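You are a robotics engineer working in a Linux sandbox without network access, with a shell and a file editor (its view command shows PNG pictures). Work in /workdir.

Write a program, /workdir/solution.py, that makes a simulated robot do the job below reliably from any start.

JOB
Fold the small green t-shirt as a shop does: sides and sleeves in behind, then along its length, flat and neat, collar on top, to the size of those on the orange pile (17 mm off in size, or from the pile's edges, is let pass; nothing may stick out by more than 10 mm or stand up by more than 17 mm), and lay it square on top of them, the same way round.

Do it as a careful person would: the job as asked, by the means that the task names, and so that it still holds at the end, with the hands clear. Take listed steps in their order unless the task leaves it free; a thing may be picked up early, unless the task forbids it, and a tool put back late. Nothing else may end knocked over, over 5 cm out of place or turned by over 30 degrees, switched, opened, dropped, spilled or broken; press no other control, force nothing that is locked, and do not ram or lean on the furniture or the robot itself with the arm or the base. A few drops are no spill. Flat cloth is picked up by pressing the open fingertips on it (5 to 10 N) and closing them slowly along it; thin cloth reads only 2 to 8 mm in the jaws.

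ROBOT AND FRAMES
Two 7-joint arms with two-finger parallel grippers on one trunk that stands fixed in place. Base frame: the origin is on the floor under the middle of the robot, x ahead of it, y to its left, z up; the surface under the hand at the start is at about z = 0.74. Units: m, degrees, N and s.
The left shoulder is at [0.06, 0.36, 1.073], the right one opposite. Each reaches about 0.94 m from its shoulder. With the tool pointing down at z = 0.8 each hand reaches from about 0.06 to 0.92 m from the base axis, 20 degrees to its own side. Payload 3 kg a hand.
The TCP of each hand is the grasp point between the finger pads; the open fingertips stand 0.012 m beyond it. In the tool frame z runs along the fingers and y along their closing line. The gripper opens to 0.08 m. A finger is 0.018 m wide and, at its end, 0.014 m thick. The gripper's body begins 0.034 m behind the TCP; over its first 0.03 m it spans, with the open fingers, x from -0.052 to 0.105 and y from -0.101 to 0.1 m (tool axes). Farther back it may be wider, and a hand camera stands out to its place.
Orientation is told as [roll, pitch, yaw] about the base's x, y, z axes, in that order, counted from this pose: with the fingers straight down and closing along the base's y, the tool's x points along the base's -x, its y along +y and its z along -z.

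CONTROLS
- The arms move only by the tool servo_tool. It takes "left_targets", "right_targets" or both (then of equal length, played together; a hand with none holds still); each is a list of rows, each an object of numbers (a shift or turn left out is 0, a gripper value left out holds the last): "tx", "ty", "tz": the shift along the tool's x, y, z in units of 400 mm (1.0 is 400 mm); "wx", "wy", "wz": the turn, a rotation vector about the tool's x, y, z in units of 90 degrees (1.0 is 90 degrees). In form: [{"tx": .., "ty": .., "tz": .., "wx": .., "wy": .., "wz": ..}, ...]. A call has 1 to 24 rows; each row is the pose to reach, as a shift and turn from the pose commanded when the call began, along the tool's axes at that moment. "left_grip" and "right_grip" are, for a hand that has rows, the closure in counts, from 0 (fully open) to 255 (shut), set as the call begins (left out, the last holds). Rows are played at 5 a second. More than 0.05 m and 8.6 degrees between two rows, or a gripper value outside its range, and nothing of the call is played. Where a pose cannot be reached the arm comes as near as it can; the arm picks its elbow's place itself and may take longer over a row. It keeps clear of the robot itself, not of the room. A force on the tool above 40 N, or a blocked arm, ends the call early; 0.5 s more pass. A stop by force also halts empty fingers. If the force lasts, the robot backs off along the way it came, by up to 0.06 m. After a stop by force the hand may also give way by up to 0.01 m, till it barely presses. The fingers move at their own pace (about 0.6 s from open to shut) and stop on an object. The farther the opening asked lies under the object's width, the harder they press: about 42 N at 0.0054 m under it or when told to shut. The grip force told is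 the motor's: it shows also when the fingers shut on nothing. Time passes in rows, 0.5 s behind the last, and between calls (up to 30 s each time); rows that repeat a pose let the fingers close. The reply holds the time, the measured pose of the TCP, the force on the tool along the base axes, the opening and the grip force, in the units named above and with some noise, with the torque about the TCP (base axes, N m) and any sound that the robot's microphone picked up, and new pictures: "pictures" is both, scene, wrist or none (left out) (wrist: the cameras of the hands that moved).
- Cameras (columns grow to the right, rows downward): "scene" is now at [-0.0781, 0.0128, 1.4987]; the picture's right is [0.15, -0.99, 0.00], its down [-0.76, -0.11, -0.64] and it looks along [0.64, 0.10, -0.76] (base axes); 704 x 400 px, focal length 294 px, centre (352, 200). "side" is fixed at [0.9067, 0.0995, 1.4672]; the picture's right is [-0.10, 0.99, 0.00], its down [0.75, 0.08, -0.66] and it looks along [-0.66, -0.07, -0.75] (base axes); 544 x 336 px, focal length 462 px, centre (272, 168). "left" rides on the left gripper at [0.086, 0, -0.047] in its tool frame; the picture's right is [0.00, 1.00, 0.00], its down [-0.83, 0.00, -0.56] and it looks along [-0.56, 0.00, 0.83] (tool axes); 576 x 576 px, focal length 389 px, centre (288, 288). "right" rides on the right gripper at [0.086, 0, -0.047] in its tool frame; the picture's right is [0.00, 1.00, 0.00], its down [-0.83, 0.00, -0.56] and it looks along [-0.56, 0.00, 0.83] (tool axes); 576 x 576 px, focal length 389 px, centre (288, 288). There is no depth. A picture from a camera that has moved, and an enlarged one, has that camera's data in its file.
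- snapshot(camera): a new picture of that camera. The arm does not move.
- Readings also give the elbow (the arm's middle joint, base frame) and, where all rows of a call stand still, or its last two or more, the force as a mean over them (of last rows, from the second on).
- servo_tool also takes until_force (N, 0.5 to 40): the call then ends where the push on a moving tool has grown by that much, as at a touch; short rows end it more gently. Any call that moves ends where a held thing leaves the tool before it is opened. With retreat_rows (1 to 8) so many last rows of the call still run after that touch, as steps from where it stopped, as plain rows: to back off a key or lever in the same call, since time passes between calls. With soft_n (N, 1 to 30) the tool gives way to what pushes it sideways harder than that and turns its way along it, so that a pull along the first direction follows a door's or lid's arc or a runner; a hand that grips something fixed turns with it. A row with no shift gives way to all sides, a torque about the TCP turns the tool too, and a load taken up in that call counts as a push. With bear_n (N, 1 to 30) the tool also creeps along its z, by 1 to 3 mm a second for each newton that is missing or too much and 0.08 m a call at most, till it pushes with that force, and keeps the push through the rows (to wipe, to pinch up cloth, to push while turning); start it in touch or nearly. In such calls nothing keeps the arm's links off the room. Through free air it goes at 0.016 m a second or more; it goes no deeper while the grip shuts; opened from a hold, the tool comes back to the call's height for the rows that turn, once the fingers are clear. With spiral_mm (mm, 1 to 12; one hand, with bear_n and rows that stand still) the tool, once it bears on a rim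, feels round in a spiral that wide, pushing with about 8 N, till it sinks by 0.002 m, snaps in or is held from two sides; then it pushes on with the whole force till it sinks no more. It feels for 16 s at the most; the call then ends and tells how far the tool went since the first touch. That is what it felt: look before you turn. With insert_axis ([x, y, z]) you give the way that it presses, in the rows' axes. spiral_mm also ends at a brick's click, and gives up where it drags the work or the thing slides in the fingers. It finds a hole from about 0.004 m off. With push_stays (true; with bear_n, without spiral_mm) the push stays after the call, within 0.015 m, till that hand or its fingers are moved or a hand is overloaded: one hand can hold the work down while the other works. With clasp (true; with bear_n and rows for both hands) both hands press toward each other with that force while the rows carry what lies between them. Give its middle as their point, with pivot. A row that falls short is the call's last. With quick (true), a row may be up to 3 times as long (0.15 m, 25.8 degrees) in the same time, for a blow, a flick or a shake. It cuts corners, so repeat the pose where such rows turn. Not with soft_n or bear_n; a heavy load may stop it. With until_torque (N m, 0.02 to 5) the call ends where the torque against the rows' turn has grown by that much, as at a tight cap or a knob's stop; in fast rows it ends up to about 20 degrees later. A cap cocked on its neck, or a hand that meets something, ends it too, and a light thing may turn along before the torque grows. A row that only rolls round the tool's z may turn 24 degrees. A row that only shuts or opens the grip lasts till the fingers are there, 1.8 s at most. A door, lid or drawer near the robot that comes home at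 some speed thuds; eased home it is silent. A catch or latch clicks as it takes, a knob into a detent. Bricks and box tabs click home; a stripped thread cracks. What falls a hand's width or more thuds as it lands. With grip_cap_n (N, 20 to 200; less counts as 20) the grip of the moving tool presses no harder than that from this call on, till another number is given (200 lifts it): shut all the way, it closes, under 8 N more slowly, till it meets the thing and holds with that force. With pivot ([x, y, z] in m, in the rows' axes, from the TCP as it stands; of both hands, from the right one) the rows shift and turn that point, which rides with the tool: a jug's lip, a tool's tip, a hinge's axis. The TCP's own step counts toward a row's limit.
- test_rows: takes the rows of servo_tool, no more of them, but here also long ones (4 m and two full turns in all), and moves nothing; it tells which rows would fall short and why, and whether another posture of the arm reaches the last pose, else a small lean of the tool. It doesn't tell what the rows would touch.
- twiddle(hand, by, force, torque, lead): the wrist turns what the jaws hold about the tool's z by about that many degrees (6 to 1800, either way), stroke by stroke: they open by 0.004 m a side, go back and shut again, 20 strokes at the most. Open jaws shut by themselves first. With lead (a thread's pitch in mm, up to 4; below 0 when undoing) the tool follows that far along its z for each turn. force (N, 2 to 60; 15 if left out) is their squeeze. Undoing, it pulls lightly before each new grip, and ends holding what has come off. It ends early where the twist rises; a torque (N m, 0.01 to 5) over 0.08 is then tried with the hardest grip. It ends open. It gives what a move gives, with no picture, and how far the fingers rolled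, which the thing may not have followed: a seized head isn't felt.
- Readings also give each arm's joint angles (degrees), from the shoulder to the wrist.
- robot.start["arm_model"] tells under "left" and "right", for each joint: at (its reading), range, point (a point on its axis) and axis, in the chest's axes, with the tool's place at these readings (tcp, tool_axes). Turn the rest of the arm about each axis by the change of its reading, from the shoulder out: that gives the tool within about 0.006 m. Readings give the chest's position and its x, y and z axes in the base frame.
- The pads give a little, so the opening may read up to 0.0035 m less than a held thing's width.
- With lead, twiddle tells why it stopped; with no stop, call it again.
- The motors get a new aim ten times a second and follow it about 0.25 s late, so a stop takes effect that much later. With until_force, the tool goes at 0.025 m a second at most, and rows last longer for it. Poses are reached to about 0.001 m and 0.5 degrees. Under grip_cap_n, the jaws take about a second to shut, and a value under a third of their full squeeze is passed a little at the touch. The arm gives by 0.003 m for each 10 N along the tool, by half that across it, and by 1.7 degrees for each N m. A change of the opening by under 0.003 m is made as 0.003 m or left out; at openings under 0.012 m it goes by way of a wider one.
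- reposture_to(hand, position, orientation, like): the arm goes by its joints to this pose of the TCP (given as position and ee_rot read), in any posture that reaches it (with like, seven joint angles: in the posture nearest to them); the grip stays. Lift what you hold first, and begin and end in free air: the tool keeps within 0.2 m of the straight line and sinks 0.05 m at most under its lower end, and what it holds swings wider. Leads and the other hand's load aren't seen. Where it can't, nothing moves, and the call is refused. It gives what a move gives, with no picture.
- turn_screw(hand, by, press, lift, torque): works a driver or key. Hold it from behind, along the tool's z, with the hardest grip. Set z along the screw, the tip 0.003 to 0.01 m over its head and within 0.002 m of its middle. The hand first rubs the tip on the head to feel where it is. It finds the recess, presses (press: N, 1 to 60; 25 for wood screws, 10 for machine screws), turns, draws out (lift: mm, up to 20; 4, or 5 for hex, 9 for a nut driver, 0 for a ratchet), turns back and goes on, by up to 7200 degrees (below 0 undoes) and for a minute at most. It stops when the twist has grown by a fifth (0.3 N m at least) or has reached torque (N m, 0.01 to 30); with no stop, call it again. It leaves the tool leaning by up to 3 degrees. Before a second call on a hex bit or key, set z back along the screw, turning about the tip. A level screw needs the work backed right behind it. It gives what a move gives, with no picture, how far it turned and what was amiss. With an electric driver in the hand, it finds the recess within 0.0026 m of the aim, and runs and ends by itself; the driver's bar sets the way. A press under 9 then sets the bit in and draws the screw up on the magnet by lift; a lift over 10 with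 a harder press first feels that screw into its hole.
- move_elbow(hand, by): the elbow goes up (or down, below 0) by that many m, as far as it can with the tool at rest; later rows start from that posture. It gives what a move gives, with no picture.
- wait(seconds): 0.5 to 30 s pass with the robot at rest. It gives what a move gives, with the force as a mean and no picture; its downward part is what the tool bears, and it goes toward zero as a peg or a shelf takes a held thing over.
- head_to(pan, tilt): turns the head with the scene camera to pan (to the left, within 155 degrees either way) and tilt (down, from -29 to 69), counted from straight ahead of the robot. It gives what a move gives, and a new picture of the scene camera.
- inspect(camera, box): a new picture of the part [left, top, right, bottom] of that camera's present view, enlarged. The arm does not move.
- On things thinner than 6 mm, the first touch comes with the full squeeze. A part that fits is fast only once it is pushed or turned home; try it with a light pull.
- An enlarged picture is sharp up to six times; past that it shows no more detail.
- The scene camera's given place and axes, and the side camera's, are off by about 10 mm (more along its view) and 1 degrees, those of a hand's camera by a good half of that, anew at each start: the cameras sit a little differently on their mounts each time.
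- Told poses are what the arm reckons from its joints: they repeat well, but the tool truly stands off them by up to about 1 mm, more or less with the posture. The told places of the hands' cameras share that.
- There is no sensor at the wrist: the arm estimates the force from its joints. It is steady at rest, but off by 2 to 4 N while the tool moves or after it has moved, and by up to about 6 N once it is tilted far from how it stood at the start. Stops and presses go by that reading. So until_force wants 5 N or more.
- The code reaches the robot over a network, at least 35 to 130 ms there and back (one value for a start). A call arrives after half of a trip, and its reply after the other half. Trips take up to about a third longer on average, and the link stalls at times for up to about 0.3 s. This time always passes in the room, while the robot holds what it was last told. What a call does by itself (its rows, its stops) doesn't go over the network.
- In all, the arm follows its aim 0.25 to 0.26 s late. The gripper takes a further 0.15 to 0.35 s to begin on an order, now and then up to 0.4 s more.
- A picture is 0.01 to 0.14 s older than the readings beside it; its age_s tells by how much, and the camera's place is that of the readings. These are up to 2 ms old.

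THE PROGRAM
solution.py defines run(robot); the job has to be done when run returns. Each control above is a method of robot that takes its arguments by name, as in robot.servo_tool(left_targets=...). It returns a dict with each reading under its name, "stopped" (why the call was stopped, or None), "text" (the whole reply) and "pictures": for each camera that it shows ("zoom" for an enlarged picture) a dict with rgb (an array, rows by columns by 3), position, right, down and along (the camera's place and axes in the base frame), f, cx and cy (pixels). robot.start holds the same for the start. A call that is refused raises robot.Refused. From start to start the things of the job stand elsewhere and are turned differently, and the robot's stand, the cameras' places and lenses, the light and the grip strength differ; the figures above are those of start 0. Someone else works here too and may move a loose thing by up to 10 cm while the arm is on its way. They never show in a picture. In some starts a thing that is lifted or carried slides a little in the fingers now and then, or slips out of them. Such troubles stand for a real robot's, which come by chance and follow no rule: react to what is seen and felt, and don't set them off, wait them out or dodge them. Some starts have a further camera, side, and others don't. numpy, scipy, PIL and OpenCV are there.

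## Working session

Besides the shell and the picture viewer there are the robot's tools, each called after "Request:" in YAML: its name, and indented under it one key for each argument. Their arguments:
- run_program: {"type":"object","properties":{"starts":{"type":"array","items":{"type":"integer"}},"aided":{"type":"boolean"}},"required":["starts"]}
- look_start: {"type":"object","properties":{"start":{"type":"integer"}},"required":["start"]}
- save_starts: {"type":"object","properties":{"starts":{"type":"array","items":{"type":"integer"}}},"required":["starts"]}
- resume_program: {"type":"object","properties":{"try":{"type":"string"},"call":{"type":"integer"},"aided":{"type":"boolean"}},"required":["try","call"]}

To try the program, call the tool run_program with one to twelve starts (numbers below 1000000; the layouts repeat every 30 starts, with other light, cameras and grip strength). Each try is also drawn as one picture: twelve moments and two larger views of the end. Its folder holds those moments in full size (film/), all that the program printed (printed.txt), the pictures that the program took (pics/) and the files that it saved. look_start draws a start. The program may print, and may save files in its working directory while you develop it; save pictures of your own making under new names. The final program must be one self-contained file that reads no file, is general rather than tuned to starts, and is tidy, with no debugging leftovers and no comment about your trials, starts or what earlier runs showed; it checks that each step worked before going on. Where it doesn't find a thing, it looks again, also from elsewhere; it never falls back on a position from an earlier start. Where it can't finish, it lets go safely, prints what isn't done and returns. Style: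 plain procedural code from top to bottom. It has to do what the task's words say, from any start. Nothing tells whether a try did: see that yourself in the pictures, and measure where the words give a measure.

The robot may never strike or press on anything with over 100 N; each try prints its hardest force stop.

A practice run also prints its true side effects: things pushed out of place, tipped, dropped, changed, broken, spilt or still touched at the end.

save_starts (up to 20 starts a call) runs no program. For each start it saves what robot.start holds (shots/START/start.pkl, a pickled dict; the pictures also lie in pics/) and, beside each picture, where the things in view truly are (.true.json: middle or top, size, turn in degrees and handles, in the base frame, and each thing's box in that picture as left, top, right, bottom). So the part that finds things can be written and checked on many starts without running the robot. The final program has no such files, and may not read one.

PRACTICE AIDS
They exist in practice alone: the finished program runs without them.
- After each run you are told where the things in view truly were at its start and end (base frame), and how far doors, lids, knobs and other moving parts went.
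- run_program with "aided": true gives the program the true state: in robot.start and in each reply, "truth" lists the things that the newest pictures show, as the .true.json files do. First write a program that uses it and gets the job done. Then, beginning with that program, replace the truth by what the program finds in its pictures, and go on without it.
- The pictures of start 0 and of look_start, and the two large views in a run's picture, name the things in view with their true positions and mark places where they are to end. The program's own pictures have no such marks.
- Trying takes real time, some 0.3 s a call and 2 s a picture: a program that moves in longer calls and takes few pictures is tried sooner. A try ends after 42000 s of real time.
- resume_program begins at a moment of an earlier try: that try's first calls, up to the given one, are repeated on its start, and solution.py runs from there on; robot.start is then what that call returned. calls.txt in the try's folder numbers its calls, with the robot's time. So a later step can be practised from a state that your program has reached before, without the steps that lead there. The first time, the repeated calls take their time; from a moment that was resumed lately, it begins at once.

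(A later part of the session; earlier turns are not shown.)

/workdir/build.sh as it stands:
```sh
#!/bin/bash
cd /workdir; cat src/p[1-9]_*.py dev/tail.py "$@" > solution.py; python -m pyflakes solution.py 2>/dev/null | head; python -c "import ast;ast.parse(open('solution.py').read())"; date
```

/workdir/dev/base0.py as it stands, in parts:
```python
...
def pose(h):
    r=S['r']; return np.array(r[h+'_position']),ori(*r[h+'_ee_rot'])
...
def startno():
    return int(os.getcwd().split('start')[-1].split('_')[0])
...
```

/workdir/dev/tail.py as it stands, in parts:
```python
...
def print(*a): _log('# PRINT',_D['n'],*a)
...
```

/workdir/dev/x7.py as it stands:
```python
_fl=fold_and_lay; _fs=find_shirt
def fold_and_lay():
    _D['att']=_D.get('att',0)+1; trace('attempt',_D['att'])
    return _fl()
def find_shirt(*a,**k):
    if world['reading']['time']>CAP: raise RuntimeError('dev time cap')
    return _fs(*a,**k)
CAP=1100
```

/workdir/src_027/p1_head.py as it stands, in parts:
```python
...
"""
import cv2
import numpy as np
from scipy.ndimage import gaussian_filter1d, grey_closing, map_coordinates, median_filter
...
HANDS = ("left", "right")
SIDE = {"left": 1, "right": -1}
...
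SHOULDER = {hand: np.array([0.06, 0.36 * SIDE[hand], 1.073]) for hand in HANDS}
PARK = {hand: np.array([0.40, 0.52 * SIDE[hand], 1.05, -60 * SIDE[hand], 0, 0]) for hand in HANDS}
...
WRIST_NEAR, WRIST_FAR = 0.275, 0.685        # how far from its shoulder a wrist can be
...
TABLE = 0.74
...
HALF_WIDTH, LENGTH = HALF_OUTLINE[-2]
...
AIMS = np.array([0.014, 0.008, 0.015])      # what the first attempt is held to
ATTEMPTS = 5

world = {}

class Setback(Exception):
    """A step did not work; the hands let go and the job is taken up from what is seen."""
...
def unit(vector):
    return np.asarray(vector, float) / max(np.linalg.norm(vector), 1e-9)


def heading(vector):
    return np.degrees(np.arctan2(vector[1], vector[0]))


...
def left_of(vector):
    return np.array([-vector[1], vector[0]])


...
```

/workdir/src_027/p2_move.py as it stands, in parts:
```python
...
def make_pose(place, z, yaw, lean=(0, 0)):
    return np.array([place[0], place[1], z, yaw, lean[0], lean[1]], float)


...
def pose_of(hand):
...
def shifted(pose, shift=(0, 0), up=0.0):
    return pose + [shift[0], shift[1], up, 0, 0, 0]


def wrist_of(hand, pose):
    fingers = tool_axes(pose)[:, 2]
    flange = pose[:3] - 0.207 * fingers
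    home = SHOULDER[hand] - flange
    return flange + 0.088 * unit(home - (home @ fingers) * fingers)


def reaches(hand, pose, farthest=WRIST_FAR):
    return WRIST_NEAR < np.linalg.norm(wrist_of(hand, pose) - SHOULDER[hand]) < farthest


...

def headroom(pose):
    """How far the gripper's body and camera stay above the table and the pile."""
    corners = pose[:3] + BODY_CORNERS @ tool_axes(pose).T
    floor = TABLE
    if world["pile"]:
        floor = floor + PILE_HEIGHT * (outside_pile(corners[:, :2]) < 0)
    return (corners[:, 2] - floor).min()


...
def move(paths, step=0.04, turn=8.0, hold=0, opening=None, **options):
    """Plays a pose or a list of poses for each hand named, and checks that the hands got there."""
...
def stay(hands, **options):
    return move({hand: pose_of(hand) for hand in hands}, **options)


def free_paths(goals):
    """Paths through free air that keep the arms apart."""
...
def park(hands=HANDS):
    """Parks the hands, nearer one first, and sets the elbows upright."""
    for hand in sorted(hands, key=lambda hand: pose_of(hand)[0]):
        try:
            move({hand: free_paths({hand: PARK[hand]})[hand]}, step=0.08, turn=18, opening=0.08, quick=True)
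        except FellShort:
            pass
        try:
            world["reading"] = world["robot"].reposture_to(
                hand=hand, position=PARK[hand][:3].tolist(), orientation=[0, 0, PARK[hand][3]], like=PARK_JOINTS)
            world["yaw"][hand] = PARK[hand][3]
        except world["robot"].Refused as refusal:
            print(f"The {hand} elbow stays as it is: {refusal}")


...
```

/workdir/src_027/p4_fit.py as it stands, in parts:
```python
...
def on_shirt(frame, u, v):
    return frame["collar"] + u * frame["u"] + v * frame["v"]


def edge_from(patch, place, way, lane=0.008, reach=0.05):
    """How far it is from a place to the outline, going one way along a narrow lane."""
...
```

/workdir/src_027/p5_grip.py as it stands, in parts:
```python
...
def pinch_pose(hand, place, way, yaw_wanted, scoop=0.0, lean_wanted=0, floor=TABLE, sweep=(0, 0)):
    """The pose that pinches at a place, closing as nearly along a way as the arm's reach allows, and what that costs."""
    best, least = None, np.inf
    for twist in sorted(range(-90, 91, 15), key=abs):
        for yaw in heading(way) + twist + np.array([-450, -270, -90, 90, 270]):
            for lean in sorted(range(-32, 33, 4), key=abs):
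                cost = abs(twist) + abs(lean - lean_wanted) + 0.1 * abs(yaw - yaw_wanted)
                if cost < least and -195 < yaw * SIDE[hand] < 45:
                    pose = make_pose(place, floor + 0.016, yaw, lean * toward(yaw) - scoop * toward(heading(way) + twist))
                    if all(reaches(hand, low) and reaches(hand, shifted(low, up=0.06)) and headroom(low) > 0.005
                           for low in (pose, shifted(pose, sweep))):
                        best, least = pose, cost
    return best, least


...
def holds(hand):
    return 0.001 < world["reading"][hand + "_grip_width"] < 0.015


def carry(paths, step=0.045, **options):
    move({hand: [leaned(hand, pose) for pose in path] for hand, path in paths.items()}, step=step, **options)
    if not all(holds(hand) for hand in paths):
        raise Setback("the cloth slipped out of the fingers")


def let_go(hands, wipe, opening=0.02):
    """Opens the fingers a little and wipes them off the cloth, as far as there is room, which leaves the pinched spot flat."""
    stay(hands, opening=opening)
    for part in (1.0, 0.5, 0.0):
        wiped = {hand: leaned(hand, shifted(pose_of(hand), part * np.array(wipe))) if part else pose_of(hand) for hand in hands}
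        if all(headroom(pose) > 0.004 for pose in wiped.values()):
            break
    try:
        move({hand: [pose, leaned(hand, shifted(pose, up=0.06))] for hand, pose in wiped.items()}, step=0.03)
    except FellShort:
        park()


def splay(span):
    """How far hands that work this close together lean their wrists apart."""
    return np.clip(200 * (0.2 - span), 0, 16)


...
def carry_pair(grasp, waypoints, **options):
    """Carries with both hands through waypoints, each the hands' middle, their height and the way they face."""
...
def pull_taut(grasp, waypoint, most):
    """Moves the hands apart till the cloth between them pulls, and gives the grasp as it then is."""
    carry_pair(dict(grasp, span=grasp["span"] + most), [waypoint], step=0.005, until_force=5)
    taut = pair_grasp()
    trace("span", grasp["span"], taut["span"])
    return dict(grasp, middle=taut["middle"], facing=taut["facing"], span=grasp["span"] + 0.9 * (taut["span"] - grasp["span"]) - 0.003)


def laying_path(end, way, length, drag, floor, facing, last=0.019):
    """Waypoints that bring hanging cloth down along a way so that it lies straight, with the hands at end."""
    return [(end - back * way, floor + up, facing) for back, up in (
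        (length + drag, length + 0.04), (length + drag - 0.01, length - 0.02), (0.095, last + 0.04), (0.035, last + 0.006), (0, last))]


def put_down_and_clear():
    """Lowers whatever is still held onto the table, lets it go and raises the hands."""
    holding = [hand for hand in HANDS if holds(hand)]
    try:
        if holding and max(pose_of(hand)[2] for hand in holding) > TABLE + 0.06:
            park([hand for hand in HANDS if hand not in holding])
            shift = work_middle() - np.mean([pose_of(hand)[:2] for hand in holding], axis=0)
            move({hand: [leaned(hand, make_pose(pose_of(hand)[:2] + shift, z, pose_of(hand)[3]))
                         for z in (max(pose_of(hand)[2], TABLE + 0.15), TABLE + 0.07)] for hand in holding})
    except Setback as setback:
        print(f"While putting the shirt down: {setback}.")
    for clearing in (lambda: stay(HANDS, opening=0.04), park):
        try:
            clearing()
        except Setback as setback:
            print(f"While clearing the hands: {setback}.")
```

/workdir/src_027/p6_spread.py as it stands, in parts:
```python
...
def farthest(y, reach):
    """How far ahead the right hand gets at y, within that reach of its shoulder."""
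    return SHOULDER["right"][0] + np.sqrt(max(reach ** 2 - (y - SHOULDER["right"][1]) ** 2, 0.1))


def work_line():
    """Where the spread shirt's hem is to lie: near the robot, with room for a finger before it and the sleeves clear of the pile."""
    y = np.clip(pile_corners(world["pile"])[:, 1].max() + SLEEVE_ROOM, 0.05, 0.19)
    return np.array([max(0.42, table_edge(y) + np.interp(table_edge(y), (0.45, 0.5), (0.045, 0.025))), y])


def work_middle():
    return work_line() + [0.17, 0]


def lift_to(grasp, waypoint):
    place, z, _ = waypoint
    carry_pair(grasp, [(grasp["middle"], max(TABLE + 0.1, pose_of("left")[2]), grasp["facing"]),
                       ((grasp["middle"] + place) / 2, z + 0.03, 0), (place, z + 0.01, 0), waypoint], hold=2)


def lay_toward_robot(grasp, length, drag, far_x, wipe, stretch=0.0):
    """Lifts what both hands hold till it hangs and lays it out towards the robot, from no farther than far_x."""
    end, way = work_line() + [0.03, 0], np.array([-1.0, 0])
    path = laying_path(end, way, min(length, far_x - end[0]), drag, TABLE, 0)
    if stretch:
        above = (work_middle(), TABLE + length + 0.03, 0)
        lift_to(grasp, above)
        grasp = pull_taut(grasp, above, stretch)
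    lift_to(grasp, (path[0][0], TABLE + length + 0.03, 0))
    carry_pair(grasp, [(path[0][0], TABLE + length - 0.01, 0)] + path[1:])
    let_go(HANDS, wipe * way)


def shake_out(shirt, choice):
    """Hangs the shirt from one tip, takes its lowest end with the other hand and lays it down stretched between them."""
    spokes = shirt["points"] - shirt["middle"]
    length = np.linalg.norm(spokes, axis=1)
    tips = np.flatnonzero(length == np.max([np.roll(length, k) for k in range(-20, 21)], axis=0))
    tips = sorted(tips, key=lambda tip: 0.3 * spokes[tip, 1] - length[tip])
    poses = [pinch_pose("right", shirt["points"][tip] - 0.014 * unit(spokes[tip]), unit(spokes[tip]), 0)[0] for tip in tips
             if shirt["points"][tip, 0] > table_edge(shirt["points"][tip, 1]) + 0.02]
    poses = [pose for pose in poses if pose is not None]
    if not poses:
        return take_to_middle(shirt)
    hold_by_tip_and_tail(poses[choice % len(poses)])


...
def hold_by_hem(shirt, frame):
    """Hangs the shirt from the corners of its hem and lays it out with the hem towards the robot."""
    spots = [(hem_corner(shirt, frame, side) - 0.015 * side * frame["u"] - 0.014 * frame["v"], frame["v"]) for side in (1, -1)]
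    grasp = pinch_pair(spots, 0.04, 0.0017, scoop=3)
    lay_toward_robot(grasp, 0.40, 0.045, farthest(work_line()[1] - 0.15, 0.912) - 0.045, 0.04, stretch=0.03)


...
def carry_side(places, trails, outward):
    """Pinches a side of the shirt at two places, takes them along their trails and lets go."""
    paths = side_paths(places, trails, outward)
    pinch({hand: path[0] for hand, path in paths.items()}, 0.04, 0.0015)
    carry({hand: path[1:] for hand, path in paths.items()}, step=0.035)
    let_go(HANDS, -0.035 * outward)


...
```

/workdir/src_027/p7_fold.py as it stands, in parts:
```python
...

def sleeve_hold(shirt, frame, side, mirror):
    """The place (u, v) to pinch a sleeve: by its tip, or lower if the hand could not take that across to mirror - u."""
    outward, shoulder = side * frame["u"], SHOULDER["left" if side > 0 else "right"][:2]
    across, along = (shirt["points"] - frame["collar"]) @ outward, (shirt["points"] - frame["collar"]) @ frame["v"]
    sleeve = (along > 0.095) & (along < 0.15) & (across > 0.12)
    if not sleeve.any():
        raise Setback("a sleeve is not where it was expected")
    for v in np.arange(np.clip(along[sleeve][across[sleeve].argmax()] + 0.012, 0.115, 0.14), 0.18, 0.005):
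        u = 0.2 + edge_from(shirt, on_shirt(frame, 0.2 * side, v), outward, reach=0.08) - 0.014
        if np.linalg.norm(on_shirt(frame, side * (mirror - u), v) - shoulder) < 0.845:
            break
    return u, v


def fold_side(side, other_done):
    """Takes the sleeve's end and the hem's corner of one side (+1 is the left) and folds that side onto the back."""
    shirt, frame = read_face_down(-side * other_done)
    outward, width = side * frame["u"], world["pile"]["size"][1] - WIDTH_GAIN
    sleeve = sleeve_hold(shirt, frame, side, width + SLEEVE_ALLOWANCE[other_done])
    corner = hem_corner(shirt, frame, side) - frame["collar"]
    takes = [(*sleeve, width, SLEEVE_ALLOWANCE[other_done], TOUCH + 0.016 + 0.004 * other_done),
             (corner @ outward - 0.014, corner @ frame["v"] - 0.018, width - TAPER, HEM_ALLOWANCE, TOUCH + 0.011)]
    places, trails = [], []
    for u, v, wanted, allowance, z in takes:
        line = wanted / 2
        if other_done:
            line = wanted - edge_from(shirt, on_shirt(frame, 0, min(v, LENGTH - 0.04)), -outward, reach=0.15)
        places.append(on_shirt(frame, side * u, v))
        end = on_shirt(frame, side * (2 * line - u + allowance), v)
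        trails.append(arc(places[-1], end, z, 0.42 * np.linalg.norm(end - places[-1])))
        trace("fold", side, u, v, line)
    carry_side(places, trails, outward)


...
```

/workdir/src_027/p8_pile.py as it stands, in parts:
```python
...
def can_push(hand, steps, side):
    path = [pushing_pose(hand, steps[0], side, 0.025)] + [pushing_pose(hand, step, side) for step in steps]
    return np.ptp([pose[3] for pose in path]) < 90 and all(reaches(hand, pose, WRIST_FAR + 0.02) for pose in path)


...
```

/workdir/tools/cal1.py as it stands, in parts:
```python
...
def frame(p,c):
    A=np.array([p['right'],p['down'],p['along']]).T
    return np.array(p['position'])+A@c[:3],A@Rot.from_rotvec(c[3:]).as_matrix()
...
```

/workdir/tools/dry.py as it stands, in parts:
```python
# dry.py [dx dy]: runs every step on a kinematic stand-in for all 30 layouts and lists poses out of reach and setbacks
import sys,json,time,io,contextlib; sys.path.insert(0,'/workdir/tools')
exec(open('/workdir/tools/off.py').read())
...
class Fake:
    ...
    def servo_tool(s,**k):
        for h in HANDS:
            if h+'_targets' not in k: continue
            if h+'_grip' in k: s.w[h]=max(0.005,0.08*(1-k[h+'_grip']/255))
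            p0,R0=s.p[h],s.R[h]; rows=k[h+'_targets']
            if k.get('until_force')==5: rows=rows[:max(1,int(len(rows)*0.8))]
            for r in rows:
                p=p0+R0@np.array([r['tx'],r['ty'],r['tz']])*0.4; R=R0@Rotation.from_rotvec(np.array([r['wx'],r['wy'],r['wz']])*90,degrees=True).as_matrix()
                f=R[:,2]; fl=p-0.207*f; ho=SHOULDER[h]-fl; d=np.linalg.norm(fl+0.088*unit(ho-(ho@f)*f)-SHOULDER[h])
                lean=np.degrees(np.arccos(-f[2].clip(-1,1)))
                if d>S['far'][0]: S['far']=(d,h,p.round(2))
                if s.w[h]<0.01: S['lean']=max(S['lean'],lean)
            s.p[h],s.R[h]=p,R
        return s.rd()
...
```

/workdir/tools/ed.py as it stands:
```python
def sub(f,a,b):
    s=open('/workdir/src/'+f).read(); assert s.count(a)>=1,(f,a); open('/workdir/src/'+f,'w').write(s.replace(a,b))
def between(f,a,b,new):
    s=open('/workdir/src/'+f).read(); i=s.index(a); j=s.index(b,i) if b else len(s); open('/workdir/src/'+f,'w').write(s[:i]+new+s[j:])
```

```bash
cd /workdir && python - <<'E'
exec(open('/workdir/tools/ed.py').read())
between('p2_move.py','def reaches(','def headroom(','''def reaches(hand, pose, stretch=0.0):
    """Whether the wrist can be where the pose needs it; the more the hand leans, the straighter the arm may be."""
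    limit = WRIST_FAR + 0.0003 * np.linalg.norm(pose[4:]) + stretch
    return WRIST_NEAR < np.linalg.norm(wrist_of(hand, pose) - SHOULDER[hand]) < limit


def leaned(hand, pose):
    """The pose with the least added lean that brings it into reach."""
    outward = pose[:2] - SHOULDER[hand][:2]
    way = unit(outward) if np.linalg.norm(outward) > 0.5 else np.array([-1.0, 0.0])
    for degrees in range(0, 76, 2):
        tried = pose + [0, 0, 0, 0, *(way * degrees)]
        if reaches(hand, tried):
            break
    return tried


''')
sub('p8_pile.py','reaches(hand, pose, WRIST_FAR + 0.02)','reaches(hand, pose, 0.011)')
sub('p5_grip.py','range(-32, 33, 4)','range(-40, 41, 4)')
between('p5_grip.py','def let_go(','def splay(','''def shed(hand):
    """Tips the open hand to both sides over the work place, so that cloth hooked on a finger pad slides off."""
    place = work_line() + [0.1, 0]
    outward = unit(place - SHOULDER[hand][:2])
    over = make_pose(place, TABLE + 0.2, heading(outward))
    move({hand: [leaned(hand, pose) for pose in (shifted(pose_of(hand), up=0.1), over)]})
    for lean in (-70, 0, 70, 0):
        tipped = over + [0, 0, 0, 0, *(lean * left_of(outward))]
        move({hand: [leaned(hand, shifted(tipped, up=up)) for up in (0, 0.07, 0)]}, step=0.08, turn=18, opening=0.08, quick=True)


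def let_go(hands, wipe, opening=0.02):
    """Opens the fingers a little, wipes them off the cloth, which leaves the pinched spot flat, and feels that they are empty."""
    stay(hands, opening=opening)
    for part in (1.0, 0.5, 0.0):
        wiped = {hand: leaned(hand, shifted(pose_of(hand), part * np.array(wipe))) if part else pose_of(hand) for hand in hands}
        if all(headroom(pose) > 0.004 for pose in wiped.values()):
            break
    with suppress(FellShort):
        move({hand: [pose, leaned(hand, shifted(pose, up=0.085))] for hand, pose in wiped.items()}, step=0.03)
    raised = [hand for hand in hands if pose_of(hand)[2] > wiped[hand][2] + 0.06]
    if raised:
        stay(raised, opening=0)
    hooked = [hand for hand in raised if holds(hand)]
    if hooked or len(raised) < len(hands):
        park([hand for hand in HANDS if hand not in hooked])
    for hand in hooked:
        shed(hand)
        park([hand])
    if hooked:
        raise Setback("the cloth caught on a finger")


''')
between('p5_grip.py','def put_down_and_clear(',None,'''def put_down_and_clear():
    """Lowers whatever is still held onto the table, lets it go and parks the hands."""
    holding = [hand for hand in HANDS if holds(hand)]
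    try:
        if holding and max(pose_of(hand)[2] for hand in holding) > TABLE + 0.06:
            park([hand for hand in HANDS if hand not in holding])
            shift = work_middle() - np.mean([pose_of(hand)[:2] for hand in holding], axis=0)
            move({hand: [leaned(hand, make_pose(pose_of(hand)[:2] + shift, z, pose_of(hand)[3]))
                         for z in (max(pose_of(hand)[2], TABLE + 0.15), TABLE + 0.07)] for hand in holding})
        if holding:
            let_go(holding, (0, 0), 0.04)
    except Setback as setback:
        print(f"While putting the shirt down: {setback}.")
    for clearing in (lambda: stay(HANDS, opening=0.04), park):
        try:
            clearing()
        except Setback as setback:
            print(f"While clearing the hands: {setback}.")


''')
sub('p1_head.py','import cv2\n','from contextlib import suppress\n\nimport cv2\n')
sub('p2_move.py','''        try:
            move({hand: free_paths({hand: PARK[hand]})[hand]}, step=0.08, turn=18, opening=0.08, quick=True)
        except FellShort:
            pass
''','''        with suppress(FellShort):
            move({hand: free_paths({hand: PARK[hand]})[hand]}, step=0.08, turn=18, opening=0.08, quick=True)
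''')
sub('p6_spread.py','''    carry({hand: path[1:] for hand, path in paths.items()}, step=0.035)
''','''    with suppress(FellShort):                               # the next look tells whether it went far enough
        carry({hand: path[1:] for hand, path in paths.items()}, step=0.035)
''')
between('p6_spread.py','def lay_toward_robot(','def shake_out(','''def lay_toward_robot(grasp, length, drag, far_x, wipe, swing=False):
    """Lays what hangs from both hands out towards the robot, from no farther than far_x; a swing lands its end farther out."""
    end, way = work_line() + [0.03, 0], np.array([-1.0, 0])
    path = laying_path(end, way, min(length, far_x - end[0]), drag, TABLE, 0)
    far = path[0][0]
    if swing:
        carry_pair(grasp, [(far - [SWING[0], 0], TABLE + length + 0.04, 0)], hold=2)
        carry_pair(grasp, [(far, TABLE + length + 0.03, 0), (far, TABLE + length - SWING[1], 0)], step=SWING[2], turn=24, quick=True)
        carry_pair(grasp, path[2:])
    else:
        lift_to(grasp, (far, TABLE + length + 0.03, 0))
        carry_pair(grasp, [(far, TABLE + length - 0.01, 0)] + path[1:])
    let_go(HANDS, wipe * way)


''')
sub('p6_spread.py','''    lay_toward_robot(grasp, 0.40, 0.045, farthest(work_line()[1] - 0.15, 0.912) - 0.045, 0.04, stretch=0.03)
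''','''    above = (work_middle(), TABLE + 0.43, 0)
    lift_to(grasp, above)
    far_x = farthest(work_line()[1] - 0.15, 0.912) - 0.045
    lay_toward_robot(pull_taut(grasp, above, 0.03), 0.40, 0.045, far_x, 0.04, swing=far_x < work_line()[0] + SWING[3])
''')
between('p7_fold.py','def sleeve_hold(','def fold_side(','''def sleeve_hold(shirt, frame, side, mirror):
    """The place (u, v) to pinch a sleeve: by its tip, or lower if neither hand could take that across to mirror - u."""
    outward = side * frame["u"]
    across, along = (shirt["points"] - frame["collar"]) @ outward, (shirt["points"] - frame["collar"]) @ frame["v"]
    sleeve = (along > 0.095) & (along < 0.15) & (across > 0.12)
    if not sleeve.any():
        raise Setback("a sleeve is not where it was expected")
    for v in np.arange(np.clip(along[sleeve][across[sleeve].argmax()] + 0.012, 0.115, 0.14), 0.18, 0.005):
        u = 0.2 + edge_from(shirt, on_shirt(frame, 0.2 * side, v), outward, reach=0.08) - 0.014
        ends = np.array([on_shirt(frame, side * u, v), on_shirt(frame, side * (mirror - u), v)])
        if any(np.linalg.norm(ends - SHOULDER[hand][:2], axis=1).max() < 0.85 for hand in HANDS):
            break
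    return u, v


''')
sub('p7_fold.py','''            line = wanted - edge_from(shirt, on_shirt(frame, 0, min(v, LENGTH - 0.04)), -outward, reach=0.15)
''','''            line = min(line + 0.009, wanted - edge_from(shirt, on_shirt(frame, 0, min(v, LENGTH - 0.04)), -outward, reach=0.15))
''')
sub('p1_head.py','ATTEMPTS = 5\n','ATTEMPTS = 5\nSWING = [0.22, 0.1, 0.08, 0.39]\n')
E
python tools/dry.py; python /tmp/d1.py; python - <<'E'
import numpy as np
for y,x in((.05,.545),(.17,.465),(.13,.47),(.1,.47),(.19,.42)): print(y,x,0.06+np.sqrt(.912**2-(y-.15+.36)**2)-.045-x)
E
```

```text
 0 e0.32 wl[0.42 0.08] | ends: the hands would meet  lean19 | shoulders: the hands would meet  lean22 | hemfar: the hands would meet  lean47 | hemnear: the hands would meet  lean48 | turn: the hands would meet  lean21 | foldL: the hands would meet  lean20 | foldR: the cloth caught on a finger  lean19 | length: the cloth caught on a finger  lean27
 1 e0.32 wl[0.42 0.05] | ends: the hands would meet  lean15 | shoulders: the hands would meet  lean18 | hemfar: the hands would meet  lean43 | hemnear: the hands would meet  lean44 | turn: the hands would meet  lean24 | foldL: the hands would meet  lean20 | foldR: the cloth caught on a finger  lean19 | length: the cloth caught on a finger  lean27
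 2 e0.27 wl[0.42 0.05] | ends: the hands would meet  lean15 | shoulders: the hands would meet  lean18 | hemfar: the hands would meet  lean43 | hemnear: the hands would meet  lean44 | turn: the hands would meet  lean24 | foldL: the hands would meet  lean20 | foldR: the cloth caught on a finger  lean19 | length: the cloth caught on a finger  lean27
 3 e0.27 wl[0.42 0.05] | ends: the hands would meet  lean15 | shoulders: the hands would meet  lean18 | hemfar: the hands would meet  lean43 | hemnear: the hands would meet  lean44 | turn: the hands would meet  lean24 | foldL: the hands would meet  lean20 | foldR: the cloth caught on a finger  lean19 | length: the cloth caught on a finger  lean27
 4 e0.32 wl[0.42 0.13] | ends: the hands would meet  lean27 | shoulders: the hands would meet  lean32 | hemfar: the hands would meet  lean55 | hemnear: the hands would meet  lean56 | turn: the hands would meet  lean20 | foldL: the hands would meet  lean20 | foldR: the hands would meet  lean33 | length: the cloth caught on a finger  lean27
 5 e0.37 wl[0.42 0.05] | ends: the hands would meet  lean15 | shoulders: the hands would meet  lean18 | hemfar: the hands would meet  lean43 | hemnear: the hands would meet  lean44 | turn: the hands would meet  lean24 | foldL: the hands would meet  lean20 | foldR: the cloth caught on a finger  lean19 | length: the cloth caught on a finger  lean27
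 6 e0.42 wl[0.46 0.05] | ends: the hands would meet  lean22 | shoulders: the hands would meet  lean20 | hemfar: the hands would meet  lean59 | hemnear: the hands would meet  lean60 | turn: the hands would meet  lean24 | foldL: the hands would meet  lean20 | foldR: the cloth caught on a finger  lean25 | length: the cloth caught on a finger  lean28
 7 e0.32 wl[0.42 0.05] | ends: the hands would meet  lean15 | shoulders: the hands would meet  lean18 | hemfar: the hands would meet  lean43 | hemnear: the hands would meet  lean44 | turn: the hands would meet  lean24 | foldL: the hands would meet  lean20 | foldR: the cloth caught on a finger  lean19 | length: the cloth caught on a finger  lean27
 8 e0.42 wl[0.46 0.05] | ends: the hands would meet  lean21 | shoulders: the hands would meet  lean20 | hemfar: the hands would meet  lean59 | hemnear: the hands would meet  lean60 | turn: the hands would meet  lean24 | foldL: the hands would meet  lean20 | foldR: the cloth caught on a finger  lean25 | length: the cloth caught on a finger  lean28
 9 e0.42 wl[0.46 0.06] | ends: the hands would meet  lean21 | shoulders: the hands would meet  lean20 | hemfar: the hands would meet  lean59 | hemnear: the hands would meet  lean60 | turn: the hands would meet  lean24 | foldL: the hands would meet  lean19 | foldR: the cloth caught on a finger  lean27 | length: the cloth caught on a finger  lean28
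10 e0.42 wl[0.46 0.05] | ends: the hands would meet  lean21 | shoulders: the hands would meet  lean20 | hemfar: the hands would meet  lean59 | hemnear: the hands would meet  lean60 | turn: the hands would meet  lean24 | foldL: the hands would meet  lean20 | foldR: the cloth caught on a finger  lean25 | length: the cloth caught on a finger  lean28
11 e0.42 wl[0.46 0.13] | ends: the hands would meet  lean34 | shoulders: the hands would meet  lean32 | hemfar: the hands would meet  lean59 | hemnear: the hands would meet  lean60 | turn: the hands would meet  lean22 | brush-1: a sleeve lies out of reach  lean0 | foldL: the hands would meet  lean20 | foldR: the cloth caught on a finger  lean37 | length: the cloth caught on a finger  lean27
12 e0.27 wl[0.42 0.08] | ends: the hands would meet  lean19 | shoulders: the hands would meet  lean22 | hemfar: the hands would meet  lean47 | hemnear: the hands would meet  lean48 | turn: the hands would meet  lean21 | foldL: the hands would meet  lean20 | foldR: the cloth caught on a finger  lean19 | length: the cloth caught on a finger  lean27
13 e0.37 wl[0.42 0.05] | ends: the hands would meet  lean15 | shoulders: the hands would meet  lean18 | hemfar: the hands would meet  lean43 | hemnear: the hands would meet  lean44 | turn: the hands would meet  lean24 | foldL: the hands would meet  lean20 | foldR: the cloth caught on a finger  lean19 | length: the cloth caught on a finger  lean27
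14 e0.52 wl[0.54 0.05] | ends: the hands would meet  lean33 | shoulders: the hands would meet  lean48 | hemfar: the hands would meet  lean59 | hemnear: the hands would meet  lean59 | turn: the hands would meet  lean37 | brush-1: a sleeve lies out of reach  lean0 | foldL: the hands would meet  lean29 | foldR: the hands would meet  lean29 | length: the cloth caught on a finger  lean28
15 e0.37 wl[0.42 0.13] | ends: the hands would meet  lean27 | shoulders: the hands would meet  lean31 | hemfar: the hands would meet  lean53 | hemnear: the hands would meet  lean54 | turn: the hands would meet  lean20 | foldL: the hands would meet  lean20 | foldR: the cloth caught on a finger  lean31 | length: the cloth caught on a finger  lean27
16 e0.27 wl[0.42 0.05] | ends: the hands would meet  lean15 | shoulders: the hands would meet  lean18 | hemfar: the hands would meet  lean43 | hemnear: the hands would meet  lean44 | turn: the hands would meet  lean24 | foldL: the hands would meet  lean20 | foldR: the cloth caught on a finger  lean19 | length: the cloth caught on a finger  lean27
17 e0.32 wl[0.42 0.05] | ends: the hands would meet  lean15 | shoulders: the hands would meet  lean18 | hemfar: the hands would meet  lean43 | hemnear: the hands would meet  lean44 | turn: the hands would meet  lean24 | foldL: the hands would meet  lean20 | foldR: the cloth caught on a finger  lean19 | length: the cloth caught on a finger  lean27
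18 e0.32 wl[0.42 0.11] | ends: the hands would meet  lean23 | shoulders: the hands would meet  lean28 | hemfar: the hands would meet  lean51 | hemnear: the hands would meet  lean52 | turn: the hands would meet  lean20 | foldL: the hands would meet  lean20 | foldR: the cloth caught on a finger  lean25 | length: the cloth caught on a finger  lean27
19 e0.42 wl[0.46 0.05] | ends: the hands would meet  lean21 | shoulders: the hands would meet  lean20 | hemfar: the hands would meet  lean59 | hemnear: the hands would meet  lean60 | turn: the hands would meet  lean24 | foldL: the hands would meet  lean20 | foldR: the cloth caught on a finger  lean25 | length: the cloth caught on a finger  lean28
20 e0.37 wl[0.42 0.05] | ends: the hands would meet  lean15 | shoulders: the hands would meet  lean18 | hemfar: the hands would meet  lean43 | hemnear: the hands would meet  lean44 | turn: the hands would meet  lean24 | foldL: the hands would meet  lean20 | foldR: the cloth caught on a finger  lean19 | length: the cloth caught on a finger  lean27
21 e0.32 wl[0.42 0.05] | ends: the hands would meet  lean15 | shoulders: the hands would meet  lean18 | hemfar: the hands would meet  lean43 | hemnear: the hands would meet  lean44 | turn: the hands would meet  lean24 | foldL: the hands would meet  lean20 | foldR: the cloth caught on a finger  lean19 | length: the cloth caught on a finger  lean27
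22 e0.32 wl[0.42 0.05] | ends: the hands would meet  lean15 | shoulders: the hands would meet  lean18 | hemfar: the hands would meet  lean43 | hemnear: the hands would meet  lean44 | turn: the hands would meet  lean24 | foldL: the hands would meet  lean20 | foldR: the cloth caught on a finger  lean19 | length: the cloth caught on a finger  lean27
23 e0.32 wl[0.42 0.17] | ends: the hands would meet  lean34 | shoulders: the hands would meet  lean42 | hemfar: the hands would meet  lean62 | hemnear: the hands would meet  lean62 | turn: the hands would meet  lean29 | foldL: the hands would meet  lean19 | foldR: the hands would meet  lean20 | length: the cloth caught on a finger  lean28
24 e0.37 wl[0.42 0.08] | ends: the hands would meet  lean19 | shoulders: the hands would meet  lean24 | hemfar: the hands would meet  lean47 | hemnear: the hands would meet  lean48 | turn: the hands would meet  lean21 | foldL: the hands would meet  lean20 | foldR: the cloth caught on a finger  lean19 | length: the cloth caught on a finger  lean27
25 e0.42 wl[0.46 0.05] | ends: the hands would meet  lean21 | shoulders: the hands would meet  lean20 | hemfar: the hands would meet  lean59 | hemnear: the hands would meet  lean60 | turn: the hands would meet  lean24 | foldL: the hands would meet  lean20 | foldR: the cloth caught on a finger  lean25 | length: the cloth caught on a finger  lean28
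26 e0.42 wl[0.46 0.17] | ends: the hands would meet  lean34 | shoulders: the hands would meet  lean40 | hemfar: the hands would meet  lean60 | hemnear: the hands would meet  lean59 | turn: the hands would meet  lean28 | brush-1: a sleeve lies out of reach  lean0 | foldL: the hands would meet  lean20 | foldR: the hands would meet  lean20 | length: the cloth caught on a finger  lean28
27 e0.32 wl[0.42 0.07] | ends: the hands would meet  lean18 | shoulders: the hands would meet  lean22 | hemfar: the hands would meet  lean45 | hemnear: the hands would meet  lean46 | turn: the hands would meet  lean21 | foldL: the hands would meet  lean20 | foldR: the cloth caught on a finger  lean19 | length: the cloth caught on a finger  lean27
28 e0.37 wl[0.42 0.05] | ends: the hands would meet  lean15 | shoulders: the hands would meet  lean18 | hemfar: the hands would meet  lean43 | hemnear: the hands would meet  lean44 | turn: the hands would meet  lean24 | foldL: the hands would meet  lean20 | foldR: the cloth caught on a finger  lean19 | length: the cloth caught on a finger  lean27
29 e0.42 wl[0.46 0.09] | ends: the hands would meet  lean27 | shoulders: the hands would meet  lean26 | hemfar: the hands would meet  lean59 | hemnear: the hands would meet  lean60 | turn: the hands would meet  lean20 | foldL: the hands would meet  lean19 | foldR: the hands would meet  lean33 | length: the cloth caught on a finger  lean27
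ends ['shake_out', 'hold_by_tip_and_tail', 'lay_toward_robot', 'let_go', 'shed', 'move'] [  0.645   0.05    0.94  -27.936   0.      0.   ] [ 0.555 -0.192  0.844  0.     0.    -0.   ]
shoulders ['let_go', 'shed', 'move'] [  0.645   0.05    0.94  -27.936   0.     -0.   ] [  0.565  -0.101   0.86  116.568  -0.      0.   ]
hemfar ['lay_toward_robot', 'let_go', 'shed', 'move'] [  0.645   0.05    0.94  -27.936   0.     -0.   ] [ 0.535 -0.097  0.844 75.    -0.    -0.   ]
hemnear ['lay_toward_robot', 'let_go', 'shed', 'move'] [  0.645   0.05    0.94  -27.936  -0.      0.   ] [ 0.535 -0.097  0.844 90.    -0.     0.   ]
  plan l [   0.77   -0.09 -180.     32.      0.  ]>[ 0.77  0.22 32.    0.  ] hr0.017 r [ 0.56 -0.09  0.   20.    0.  ]>[ 0.56  0.22 20.    0.  ] hr0.012 gap-0.048
  plan l [   0.77   -0.09 -180.     32.      0.  ]>[ 0.77  0.22 32.    0.  ] hr0.017 r [ 0.56 -0.09  0.   20.    0.  ]>[ 0.56  0.22 20.    0.  ] hr0.012 gap-0.048
turn ['carry_side', 'let_go', 'park', 'move'] [  0.645   0.05    0.94  -27.936  -0.     -0.   ] [ 0.561  0.258  0.851  0.    20.     0.   ]
brush-1 ['brush_sleeve'] [   0.673    0.05     1.173 -180.      34.      -0.   ] [ 0.4  -0.52  1.05 60.    0.    0.  ]
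  plan l [0.84 0.27 0.   8.   0.  ]>[ 0.84  0.04 28.35 -8.35] hr0.005 r [ 0.56  0.19  0.   20.    0.  ]>[ 0.56  0.09 20.    0.  ] hr0.012 gap-0.008
  plan l [   0.84    0.27 -180.      8.      0.  ]>[ 0.84  0.04 28.35 -8.35] hr0.028 r [ 0.56  0.19  0.   20.    0.  ]>[ 0.56  0.09 20.    0.  ] hr0.012 gap-0.008
foldL ['fold_side', 'carry_side', 'let_go', 'shed', 'move'] [ 0.844  0.038  0.853  0.    28.352 -8.354] [ 0.563  0.088  0.848  0.    20.     0.   ]
  plan r [ 0.81 -0.15  0.    8.    0.  ]>[ 0.81  0.03 27.48 10.21] hr0.010 l [ 0.56 -0.09  0.   20.    0.  ]>[ 0.56  0.05 20.    0.  ] hr0.012 gap0.056
  plan r [  0.81  -0.15 180.     8.    -0.  ]>[ 0.81  0.03 27.48 10.21] hr0.030 l [ 0.56 -0.09  0.   20.    0.  ]>[ 0.56  0.05 20.    0.  ] hr0.012 gap0.056
foldR ['fold_side', 'carry_side', 'let_go', 'shed', 'move'] [ 0.563  0.051  0.848  0.    20.    -0.   ] [ 0.813  0.035  0.857  0.    27.485 10.215]
length ['fold_length', 'let_go'] [  0.4    0.52   1.05 -60.    -0.     0.  ] [ 0.4  -0.52  1.05 60.   -0.   -0.  ]
14 e0.52 wl[0.54 0.05] | ends: the hands would meet  lean33 | shoulders: the hands would meet  lean48 | hemfar: the hands would meet  lean59 | hemnear: the hands would meet  lean59 | turn: the hands would meet  lean37 | brush-1: a sleeve lies out of reach  lean0 | foldL: the hands would meet  lean29 | foldR: the hands would meet  lean29 | length: the cloth caught on a finger  lean28
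0.05 0.545 0.34415330463254556
0.17 0.465 0.3790621207123143
0.13 0.47 0.39125291727709877
0.1 0.47 0.40269691616561143
0.19 0.42 0.4145999023914047
```

```bash
cd /workdir && python - <<'E'
exec(open('/workdir/tools/ed.py').read())
between('p5_grip.py','def shed(','def splay(','''def shed(hands):
    """Tips the open hands to both sides over the work place, so that cloth hooked on a finger pad slides off."""
    park([hand for hand in HANDS if hand not in hands])
    over = {hand: make_pose(work_line() + [0.1, 0.08 * len(hands) * SIDE[hand]], TABLE + 0.2, 0) for hand in hands}
    move({hand: [leaned(hand, shifted(pose_of(hand), up=0.1)), leaned(hand, over[hand])] for hand in hands})
    for lean in (-70, 0, 70, 0):
        with suppress(FellShort):
            move({hand: [leaned(hand, over[hand] + [0, 0, up, 0, 0, lean]) for up in (0, 0.07, 0)] for hand in hands},
                 step=0.08, turn=18, opening=0.08, quick=True)


def let_go(hands, wipe, opening=0.02):
    """Opens the fingers a little, wipes them off the cloth, which leaves the pinched spot flat, and feels that they are empty."""
    stay(hands, opening=opening)
    for part in (1.0, 0.5, 0.0):
        wiped = {hand: leaned(hand, shifted(pose_of(hand), part * np.array(wipe))) if part else pose_of(hand) for hand in hands}
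        if all(headroom(pose) > 0.004 for pose in wiped.values()):
            break
    try:
        move({hand: [pose, leaned(hand, shifted(pose, up=0.085))] for hand, pose in wiped.items()}, step=0.03)
    except FellShort:
        return park()
    stay(hands, opening=0)
    if hooked := [hand for hand in hands if holds(hand)]:
        shed(hooked)
        raise Setback("the cloth caught on a finger")


''')
s=open('tools/dry.py').read()
s=s.replace("s.w[h]=max(0.005,0.08*(1-k[h+'_grip']/255))","s.w[h]=max(0.005*('bear_n' in k or 'HOOK' in os.environ),0.08*(1-k[h+'_grip']/255))").replace("import sys,json","import os,sys,json").replace("if s.w[h]<0.01:","if 0<s.w[h]<0.01:")
open('tools/dry.py','w').write(s)
E
python tools/dry.py; HOOK=1 python tools/dry.py | tr '|' '\n' | sed -E 's/lean[0-9]+//' | grep : | sort | uniq -c | sort -rn | head -20
```

```text
11 e0.42 wl[0.46 0.13] | brush-1: a sleeve lies out of reach  lean0
14 e0.52 wl[0.54 0.05] | brush-1: a sleeve lies out of reach  lean0
26 e0.42 wl[0.46 0.17] | brush-1: a sleeve lies out of reach  lean0
     30  turn: the cloth caught on a finger   
     30  shoulders: the cloth caught on a finger   
     30  length: the cloth caught on a finger  
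     30  hemnear: the cloth caught on a finger   
     30  hemfar: the cloth caught on a finger   
     30  foldR: the cloth caught on a finger   
     30  foldL: the cloth caught on a finger   
     30  ends: the cloth caught on a finger   
      3  brush-1: a sleeve lies out of reach   
```

```bash
cd /workdir && cat > dev/x9.py <<'E'
CAP=560
SWING[:]={0:[0.22,0.1,0.08,9],1:[0.3,0.13,0.105,9],2:[0.3,0.1,0.14,9]}[(startno()//30)%3]
E
./build.sh dev/x7.py dev/x9.py; cp -r src src_030
```

```text
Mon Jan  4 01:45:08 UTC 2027
```

Request:
run_program:
  starts: [284,314,344,374,404,434,296,326,356,281,301,332]
  aided: true

```text
start 284: the program ran to its end; ended at 591 s after 293 calls; force stops 0; side effects: none; picture: runs/030_start284/film.png
truly, at the start (base frame, m): small green t-shirt middle [0.703, 0.078, 0.766], its own corners (two of the hem, then the upper outer ends) [[0.717, 0.064, 0.741], [0.709, 0.131, 0.741], [0.703, 0.173, 0.745], [0.734, -0.016, 0.741]], the middle of its top edge [0.749, 0.183, 0.741], 24% lying open; folded orange t-shirt middle [0.8, -0.365, 0.771], turned -104.0 degrees; folded orange t-shirt middle [0.81, -0.365, 0.75], turned -107.0 degrees
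truly, at the end (base frame, m): small green t-shirt middle [0.657, 0.05, 0.746], its own corners (two of the hem, then the upper outer ends) [[0.751, 0.014, 0.748], [0.571, -0.193, 0.759], [0.838, -0.069, 0.749], [0.562, 0.303, 0.746]], the middle of its top edge [0.756, 0.179, 0.742], 61% lying open; folded orange t-shirt middle [0.8, -0.365, 0.771], turned -104.0 degrees; folded orange t-shirt middle [0.81, -0.365, 0.75], turned -107.0 degrees

start 314: the program ran to its end; ended at 562 s after 297 calls; force stops 0; side effects: none; picture: runs/030_start314/film.png
truly, at the start (base frame, m): small green t-shirt middle [0.703, 0.078, 0.766], its own corners (two of the hem, then the upper outer ends) [[0.717, 0.064, 0.741], [0.709, 0.131, 0.741], [0.703, 0.173, 0.745], [0.734, -0.016, 0.741]], the middle of its top edge [0.749, 0.183, 0.741], 24% lying open; folded orange t-shirt middle [0.8, -0.365, 0.771], turned -104.0 degrees; folded orange t-shirt middle [0.81, -0.365, 0.75], turned -107.0 degrees
truly, at the end (base frame, m): small green t-shirt middle [0.657, 0.004, 0.746], its own corners (two of the hem, then the upper outer ends) [[0.698, 0.043, 0.742], [0.524, 0.24, 0.743], [0.85, 0.148, 0.748], [0.595, -0.212, 0.741]], the middle of its top edge [0.792, -0.102, 0.742], 66% lying open; folded orange t-shirt middle [0.8, -0.365, 0.771], turned -104.0 degrees; folded orange t-shirt middle [0.81, -0.365, 0.75], turned -107.0 degrees

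start 344: the program ran to its end; ended at 584 s after 294 calls; force stops 0; side effects: none; picture: runs/030_start344/film.png
truly, at the start (base frame, m): small green t-shirt middle [0.703, 0.078, 0.766], its own corners (two of the hem, then the upper outer ends) [[0.717, 0.064, 0.741], [0.709, 0.131, 0.741], [0.703, 0.173, 0.745], [0.734, -0.016, 0.741]], the middle of its top edge [0.749, 0.183, 0.741], 24% lying open; folded orange t-shirt middle [0.8, -0.365, 0.771], turned -104.0 degrees; folded orange t-shirt middle [0.81, -0.365, 0.75], turned -107.0 degrees
truly, at the end (base frame, m): small green t-shirt middle [0.712, 0.179, 0.769], its own corners (two of the hem, then the upper outer ends) [[0.704, 0.179, 0.742], [0.648, 0.163, 0.741], [0.723, 0.201, 0.741], [0.685, 0.191, 0.755]], the middle of its top edge [0.751, 0.208, 0.761], 18% lying open; folded orange t-shirt middle [0.829, -0.392, 0.771], turned -90.0 degrees; folded orange t-shirt middle [0.843, -0.357, 0.75], turned -85.0 degrees

start 374: the program ran to its end; ended at 580 s after 303 calls; force stops 0; side effects: none; picture: runs/030_start374/film.png
truly, at the start (base frame, m): small green t-shirt middle [0.703, 0.077, 0.766], its own corners (two of the hem, then the upper outer ends) [[0.717, 0.064, 0.741], [0.709, 0.13, 0.741], [0.703, 0.172, 0.745], [0.734, -0.016, 0.741]], the middle of its top edge [0.749, 0.183, 0.741], 24% lying open; folded orange t-shirt middle [0.8, -0.365, 0.771], turned -104.0 degrees; folded orange t-shirt middle [0.81, -0.365, 0.75], turned -107.0 degrees
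truly, at the end (base frame, m): small green t-shirt middle [0.596, 0.042, 0.747], its own corners (two of the hem, then the upper outer ends) [[0.777, 0.182, 0.742], [0.778, -0.106, 0.744], [0.533, -0.109, 0.749], [0.587, 0.213, 0.744]], the middle of its top edge [0.609, 0.043, 0.746], 61% lying open; folded orange t-shirt middle [0.8, -0.365, 0.771], turned -104.0 degrees; folded orange t-shirt middle [0.81, -0.365, 0.75], turned -107.0 degrees

start 404: the program ran to its end; ended at 564 s after 280 calls; force stops 0; side effects: none; picture: runs/030_start404/film.png
truly, at the start (base frame, m): small green t-shirt middle [0.703, 0.078, 0.766], its own corners (two of the hem, then the upper outer ends) [[0.717, 0.064, 0.741], [0.709, 0.131, 0.741], [0.703, 0.173, 0.745], [0.734, -0.016, 0.741]], the middle of its top edge [0.749, 0.183, 0.741], 24% lying open; folded orange t-shirt middle [0.8, -0.365, 0.771], turned -104.0 degrees; folded orange t-shirt middle [0.81, -0.365, 0.75], turned -107.0 degrees
truly, at the end (base frame, m): small green t-shirt middle [0.664, 0.047, 0.745], its own corners (two of the hem, then the upper outer ends) [[0.554, 0.306, 0.747], [0.749, 0.092, 0.742], [0.549, -0.196, 0.756], [0.859, 0.165, 0.743]], the middle of its top edge [0.776, -0.083, 0.742], 68% lying open; folded orange t-shirt middle [0.8, -0.365, 0.771], turned -104.0 degrees; folded orange t-shirt middle [0.81, -0.365, 0.75], turned -107.0 degrees

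start 434: the program ran to its end; ended at 569 s after 292 calls; force stops 0; side effects: none; picture: runs/030_start434/film.png
truly, at the start (base frame, m): small green t-shirt middle [0.703, 0.078, 0.766], its own corners (two of the hem, then the upper outer ends) [[0.717, 0.064, 0.741], [0.709, 0.131, 0.741], [0.703, 0.173, 0.745], [0.734, -0.016, 0.741]], the middle of its top edge [0.749, 0.183, 0.741], 24% lying open
truly, at the end (base frame, m): small green t-shirt middle [0.606, 0.063, 0.748], its own corners (two of the hem, then the upper outer ends) [[0.776, 0.247, 0.745], [0.797, -0.062, 0.748], [0.516, -0.11, 0.762], [0.514, 0.262, 0.741]], the middle of its top edge [0.614, 0.057, 0.746], 63% lying open; folded orange t-shirt middle [0.8, -0.365, 0.771], turned -104.0 degrees; folded orange t-shirt middle [0.81, -0.365, 0.75], turned -107.0 degrees

start 296: the program ran to its end; ended at 397 s after 214 calls; force stops 0; side effects: none; picture: runs/030_start296/film.png
truly, at the start (base frame, m): small green t-shirt middle [0.702, -0.003, 0.766], its own corners (two of the hem, then the upper outer ends) [[0.721, -0.007, 0.741], [0.679, 0.046, 0.741], [0.653, 0.078, 0.745], [0.778, -0.066, 0.741]], the middle of its top edge [0.686, 0.111, 0.741], 24% lying open; folded orange t-shirt middle [0.713, -0.23, 0.771], turned -110.0 degrees; folded orange t-shirt middle [0.723, -0.227, 0.75], turned -113.0 degrees
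truly, at the end (base frame, m): small green t-shirt middle [0.716, -0.236, 0.794], its own corners (two of the hem, then the upper outer ends) [[0.805, -0.246, 0.793], [0.803, -0.288, 0.789], [0.751, -0.199, 0.797], [0.759, -0.264, 0.792]], the middle of its top edge [0.823, -0.269, 0.783], 27% lying open

start 326: the program ran to its end; ended at 387 s after 211 calls; force stops 0; side effects: none; picture: runs/030_start326/film.png
truly, at the start (base frame, m): small green t-shirt middle [0.702, -0.003, 0.766], its own corners (two of the hem, then the upper outer ends) [[0.721, -0.007, 0.741], [0.679, 0.045, 0.741], [0.653, 0.078, 0.745], [0.778, -0.067, 0.741]], the middle of its top edge [0.686, 0.111, 0.741], 24% lying open; folded orange t-shirt middle [0.713, -0.231, 0.771], turned -110.0 degrees; folded orange t-shirt middle [0.723, -0.228, 0.75], turned -113.0 degrees
truly, at the end (base frame, m): small green t-shirt middle [0.705, -0.233, 0.795], its own corners (two of the hem, then the upper outer ends) [[0.794, -0.199, 0.787], [0.795, -0.262, 0.787], [0.742, -0.201, 0.794], [0.746, -0.256, 0.798]], the middle of its top edge [0.818, -0.275, 0.783], 27% lying open

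start 356: the program ran to its end; ended at 379 s after 210 calls; force stops 0; side effects: none; picture: runs/030_start356/film.png
truly, at the start (base frame, m): small green t-shirt middle [0.702, -0.003, 0.766], its own corners (two of the hem, then the upper outer ends) [[0.721, -0.007, 0.741], [0.679, 0.045, 0.741], [0.653, 0.078, 0.745], [0.778, -0.067, 0.741]], the middle of its top edge [0.686, 0.111, 0.741], 24% lying open; folded orange t-shirt middle [0.713, -0.231, 0.771], turned -110.0 degrees; folded orange t-shirt middle [0.723, -0.228, 0.75], turned -113.0 degrees
truly, at the end (base frame, m): small green t-shirt middle [0.709, -0.226, 0.795], its own corners (two of the hem, then the upper outer ends) [[0.792, -0.249, 0.788], [0.796, -0.284, 0.787], [0.759, -0.184, 0.801], [0.733, -0.251, 0.799]], the middle of its top edge [0.818, -0.248, 0.783], 27% lying open

start 281: the program ran to its end; ended at 569 s after 293 calls; force stops 0; side effects: none; picture: runs/030_start281/film.png
truly, at the start (base frame, m): small green t-shirt middle [0.633, 0.043, 0.766], its own corners (two of the hem, then the upper outer ends) [[0.65, 0.036, 0.741], [0.618, 0.094, 0.741], [0.597, 0.131, 0.745], [0.697, -0.032, 0.741]], the middle of its top edge [0.636, 0.158, 0.741], 24% lying open; folded orange t-shirt middle [0.622, -0.247, 0.771], turned -94.0 degrees; folded orange t-shirt middle [0.632, -0.248, 0.75], turned -96.0 degrees
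truly, at the end (base frame, m): small green t-shirt middle [0.675, 0.177, 0.749], its own corners (two of the hem, then the upper outer ends) [[0.477, 0.008, 0.742], [0.448, 0.319, 0.752], [0.8, 0.325, 0.754], [0.751, 0.037, 0.741]], the middle of its top edge [0.743, 0.165, 0.743], 75% lying open

start 301: the program ran to its end; ended at 555 s after 297 calls; force stops 0; side effects: none; picture: runs/030_start301/film.png
truly, at the start (base frame, m): small green t-shirt middle [0.579, -0.043, 0.766], its own corners (two of the hem, then the upper outer ends) [[0.595, -0.053, 0.741], [0.573, 0.01, 0.741], [0.558, 0.05, 0.745], [0.63, -0.127, 0.741]], the middle of its top edge [0.6, 0.07, 0.741], 24% lying open; folded orange t-shirt middle [0.634, -0.336, 0.771], turned -93.0 degrees; folded orange t-shirt middle [0.644, -0.336, 0.75], turned -96.0 degrees
truly, at the end (base frame, m): small green t-shirt middle [0.625, -0.341, 0.795], its own corners (two of the hem, then the upper outer ends) [[0.709, -0.331, 0.784], [0.715, -0.37, 0.786], [0.65, -0.297, 0.803], [0.643, -0.405, 0.793]], the middle of its top edge [0.742, -0.343, 0.783], 25% lying open; folded orange t-shirt middle [0.638, -0.344, 0.771], turned -95.0 degrees; folded orange t-shirt middle [0.649, -0.346, 0.75], turned -97.0 degrees

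start 332: the program ran to its end; ended at 387 s after 208 calls; force stops 0; side effects: none; picture: runs/030_start332/film.png
truly, at the start (base frame, m): small green t-shirt middle [0.533, -0.029, 0.766], its own corners (two of the hem, then the upper outer ends) [[0.549, -0.041, 0.741], [0.532, 0.024, 0.741], [0.521, 0.065, 0.745], [0.576, -0.118, 0.741]], the middle of its top edge [0.565, 0.081, 0.741], 24% lying open; folded orange t-shirt middle [0.602, -0.403, 0.771], turned -122.0 degrees; folded orange t-shirt middle [0.61, -0.4, 0.75], turned -125.0 degrees
truly, at the end (base frame, m): small green t-shirt middle [0.6, -0.394, 0.794], its own corners (two of the hem, then the upper outer ends) [[0.694, -0.421, 0.788], [0.655, -0.473, 0.787], [0.645, -0.365, 0.801], [0.604, -0.444, 0.794]], the middle of its top edge [0.684, -0.474, 0.783], 28% lying open; folded orange t-shirt middle [0.605, -0.403, 0.771], turned -129.0 degrees; folded orange t-shirt middle [0.614, -0.403, 0.75], turned -131.0 degrees
```

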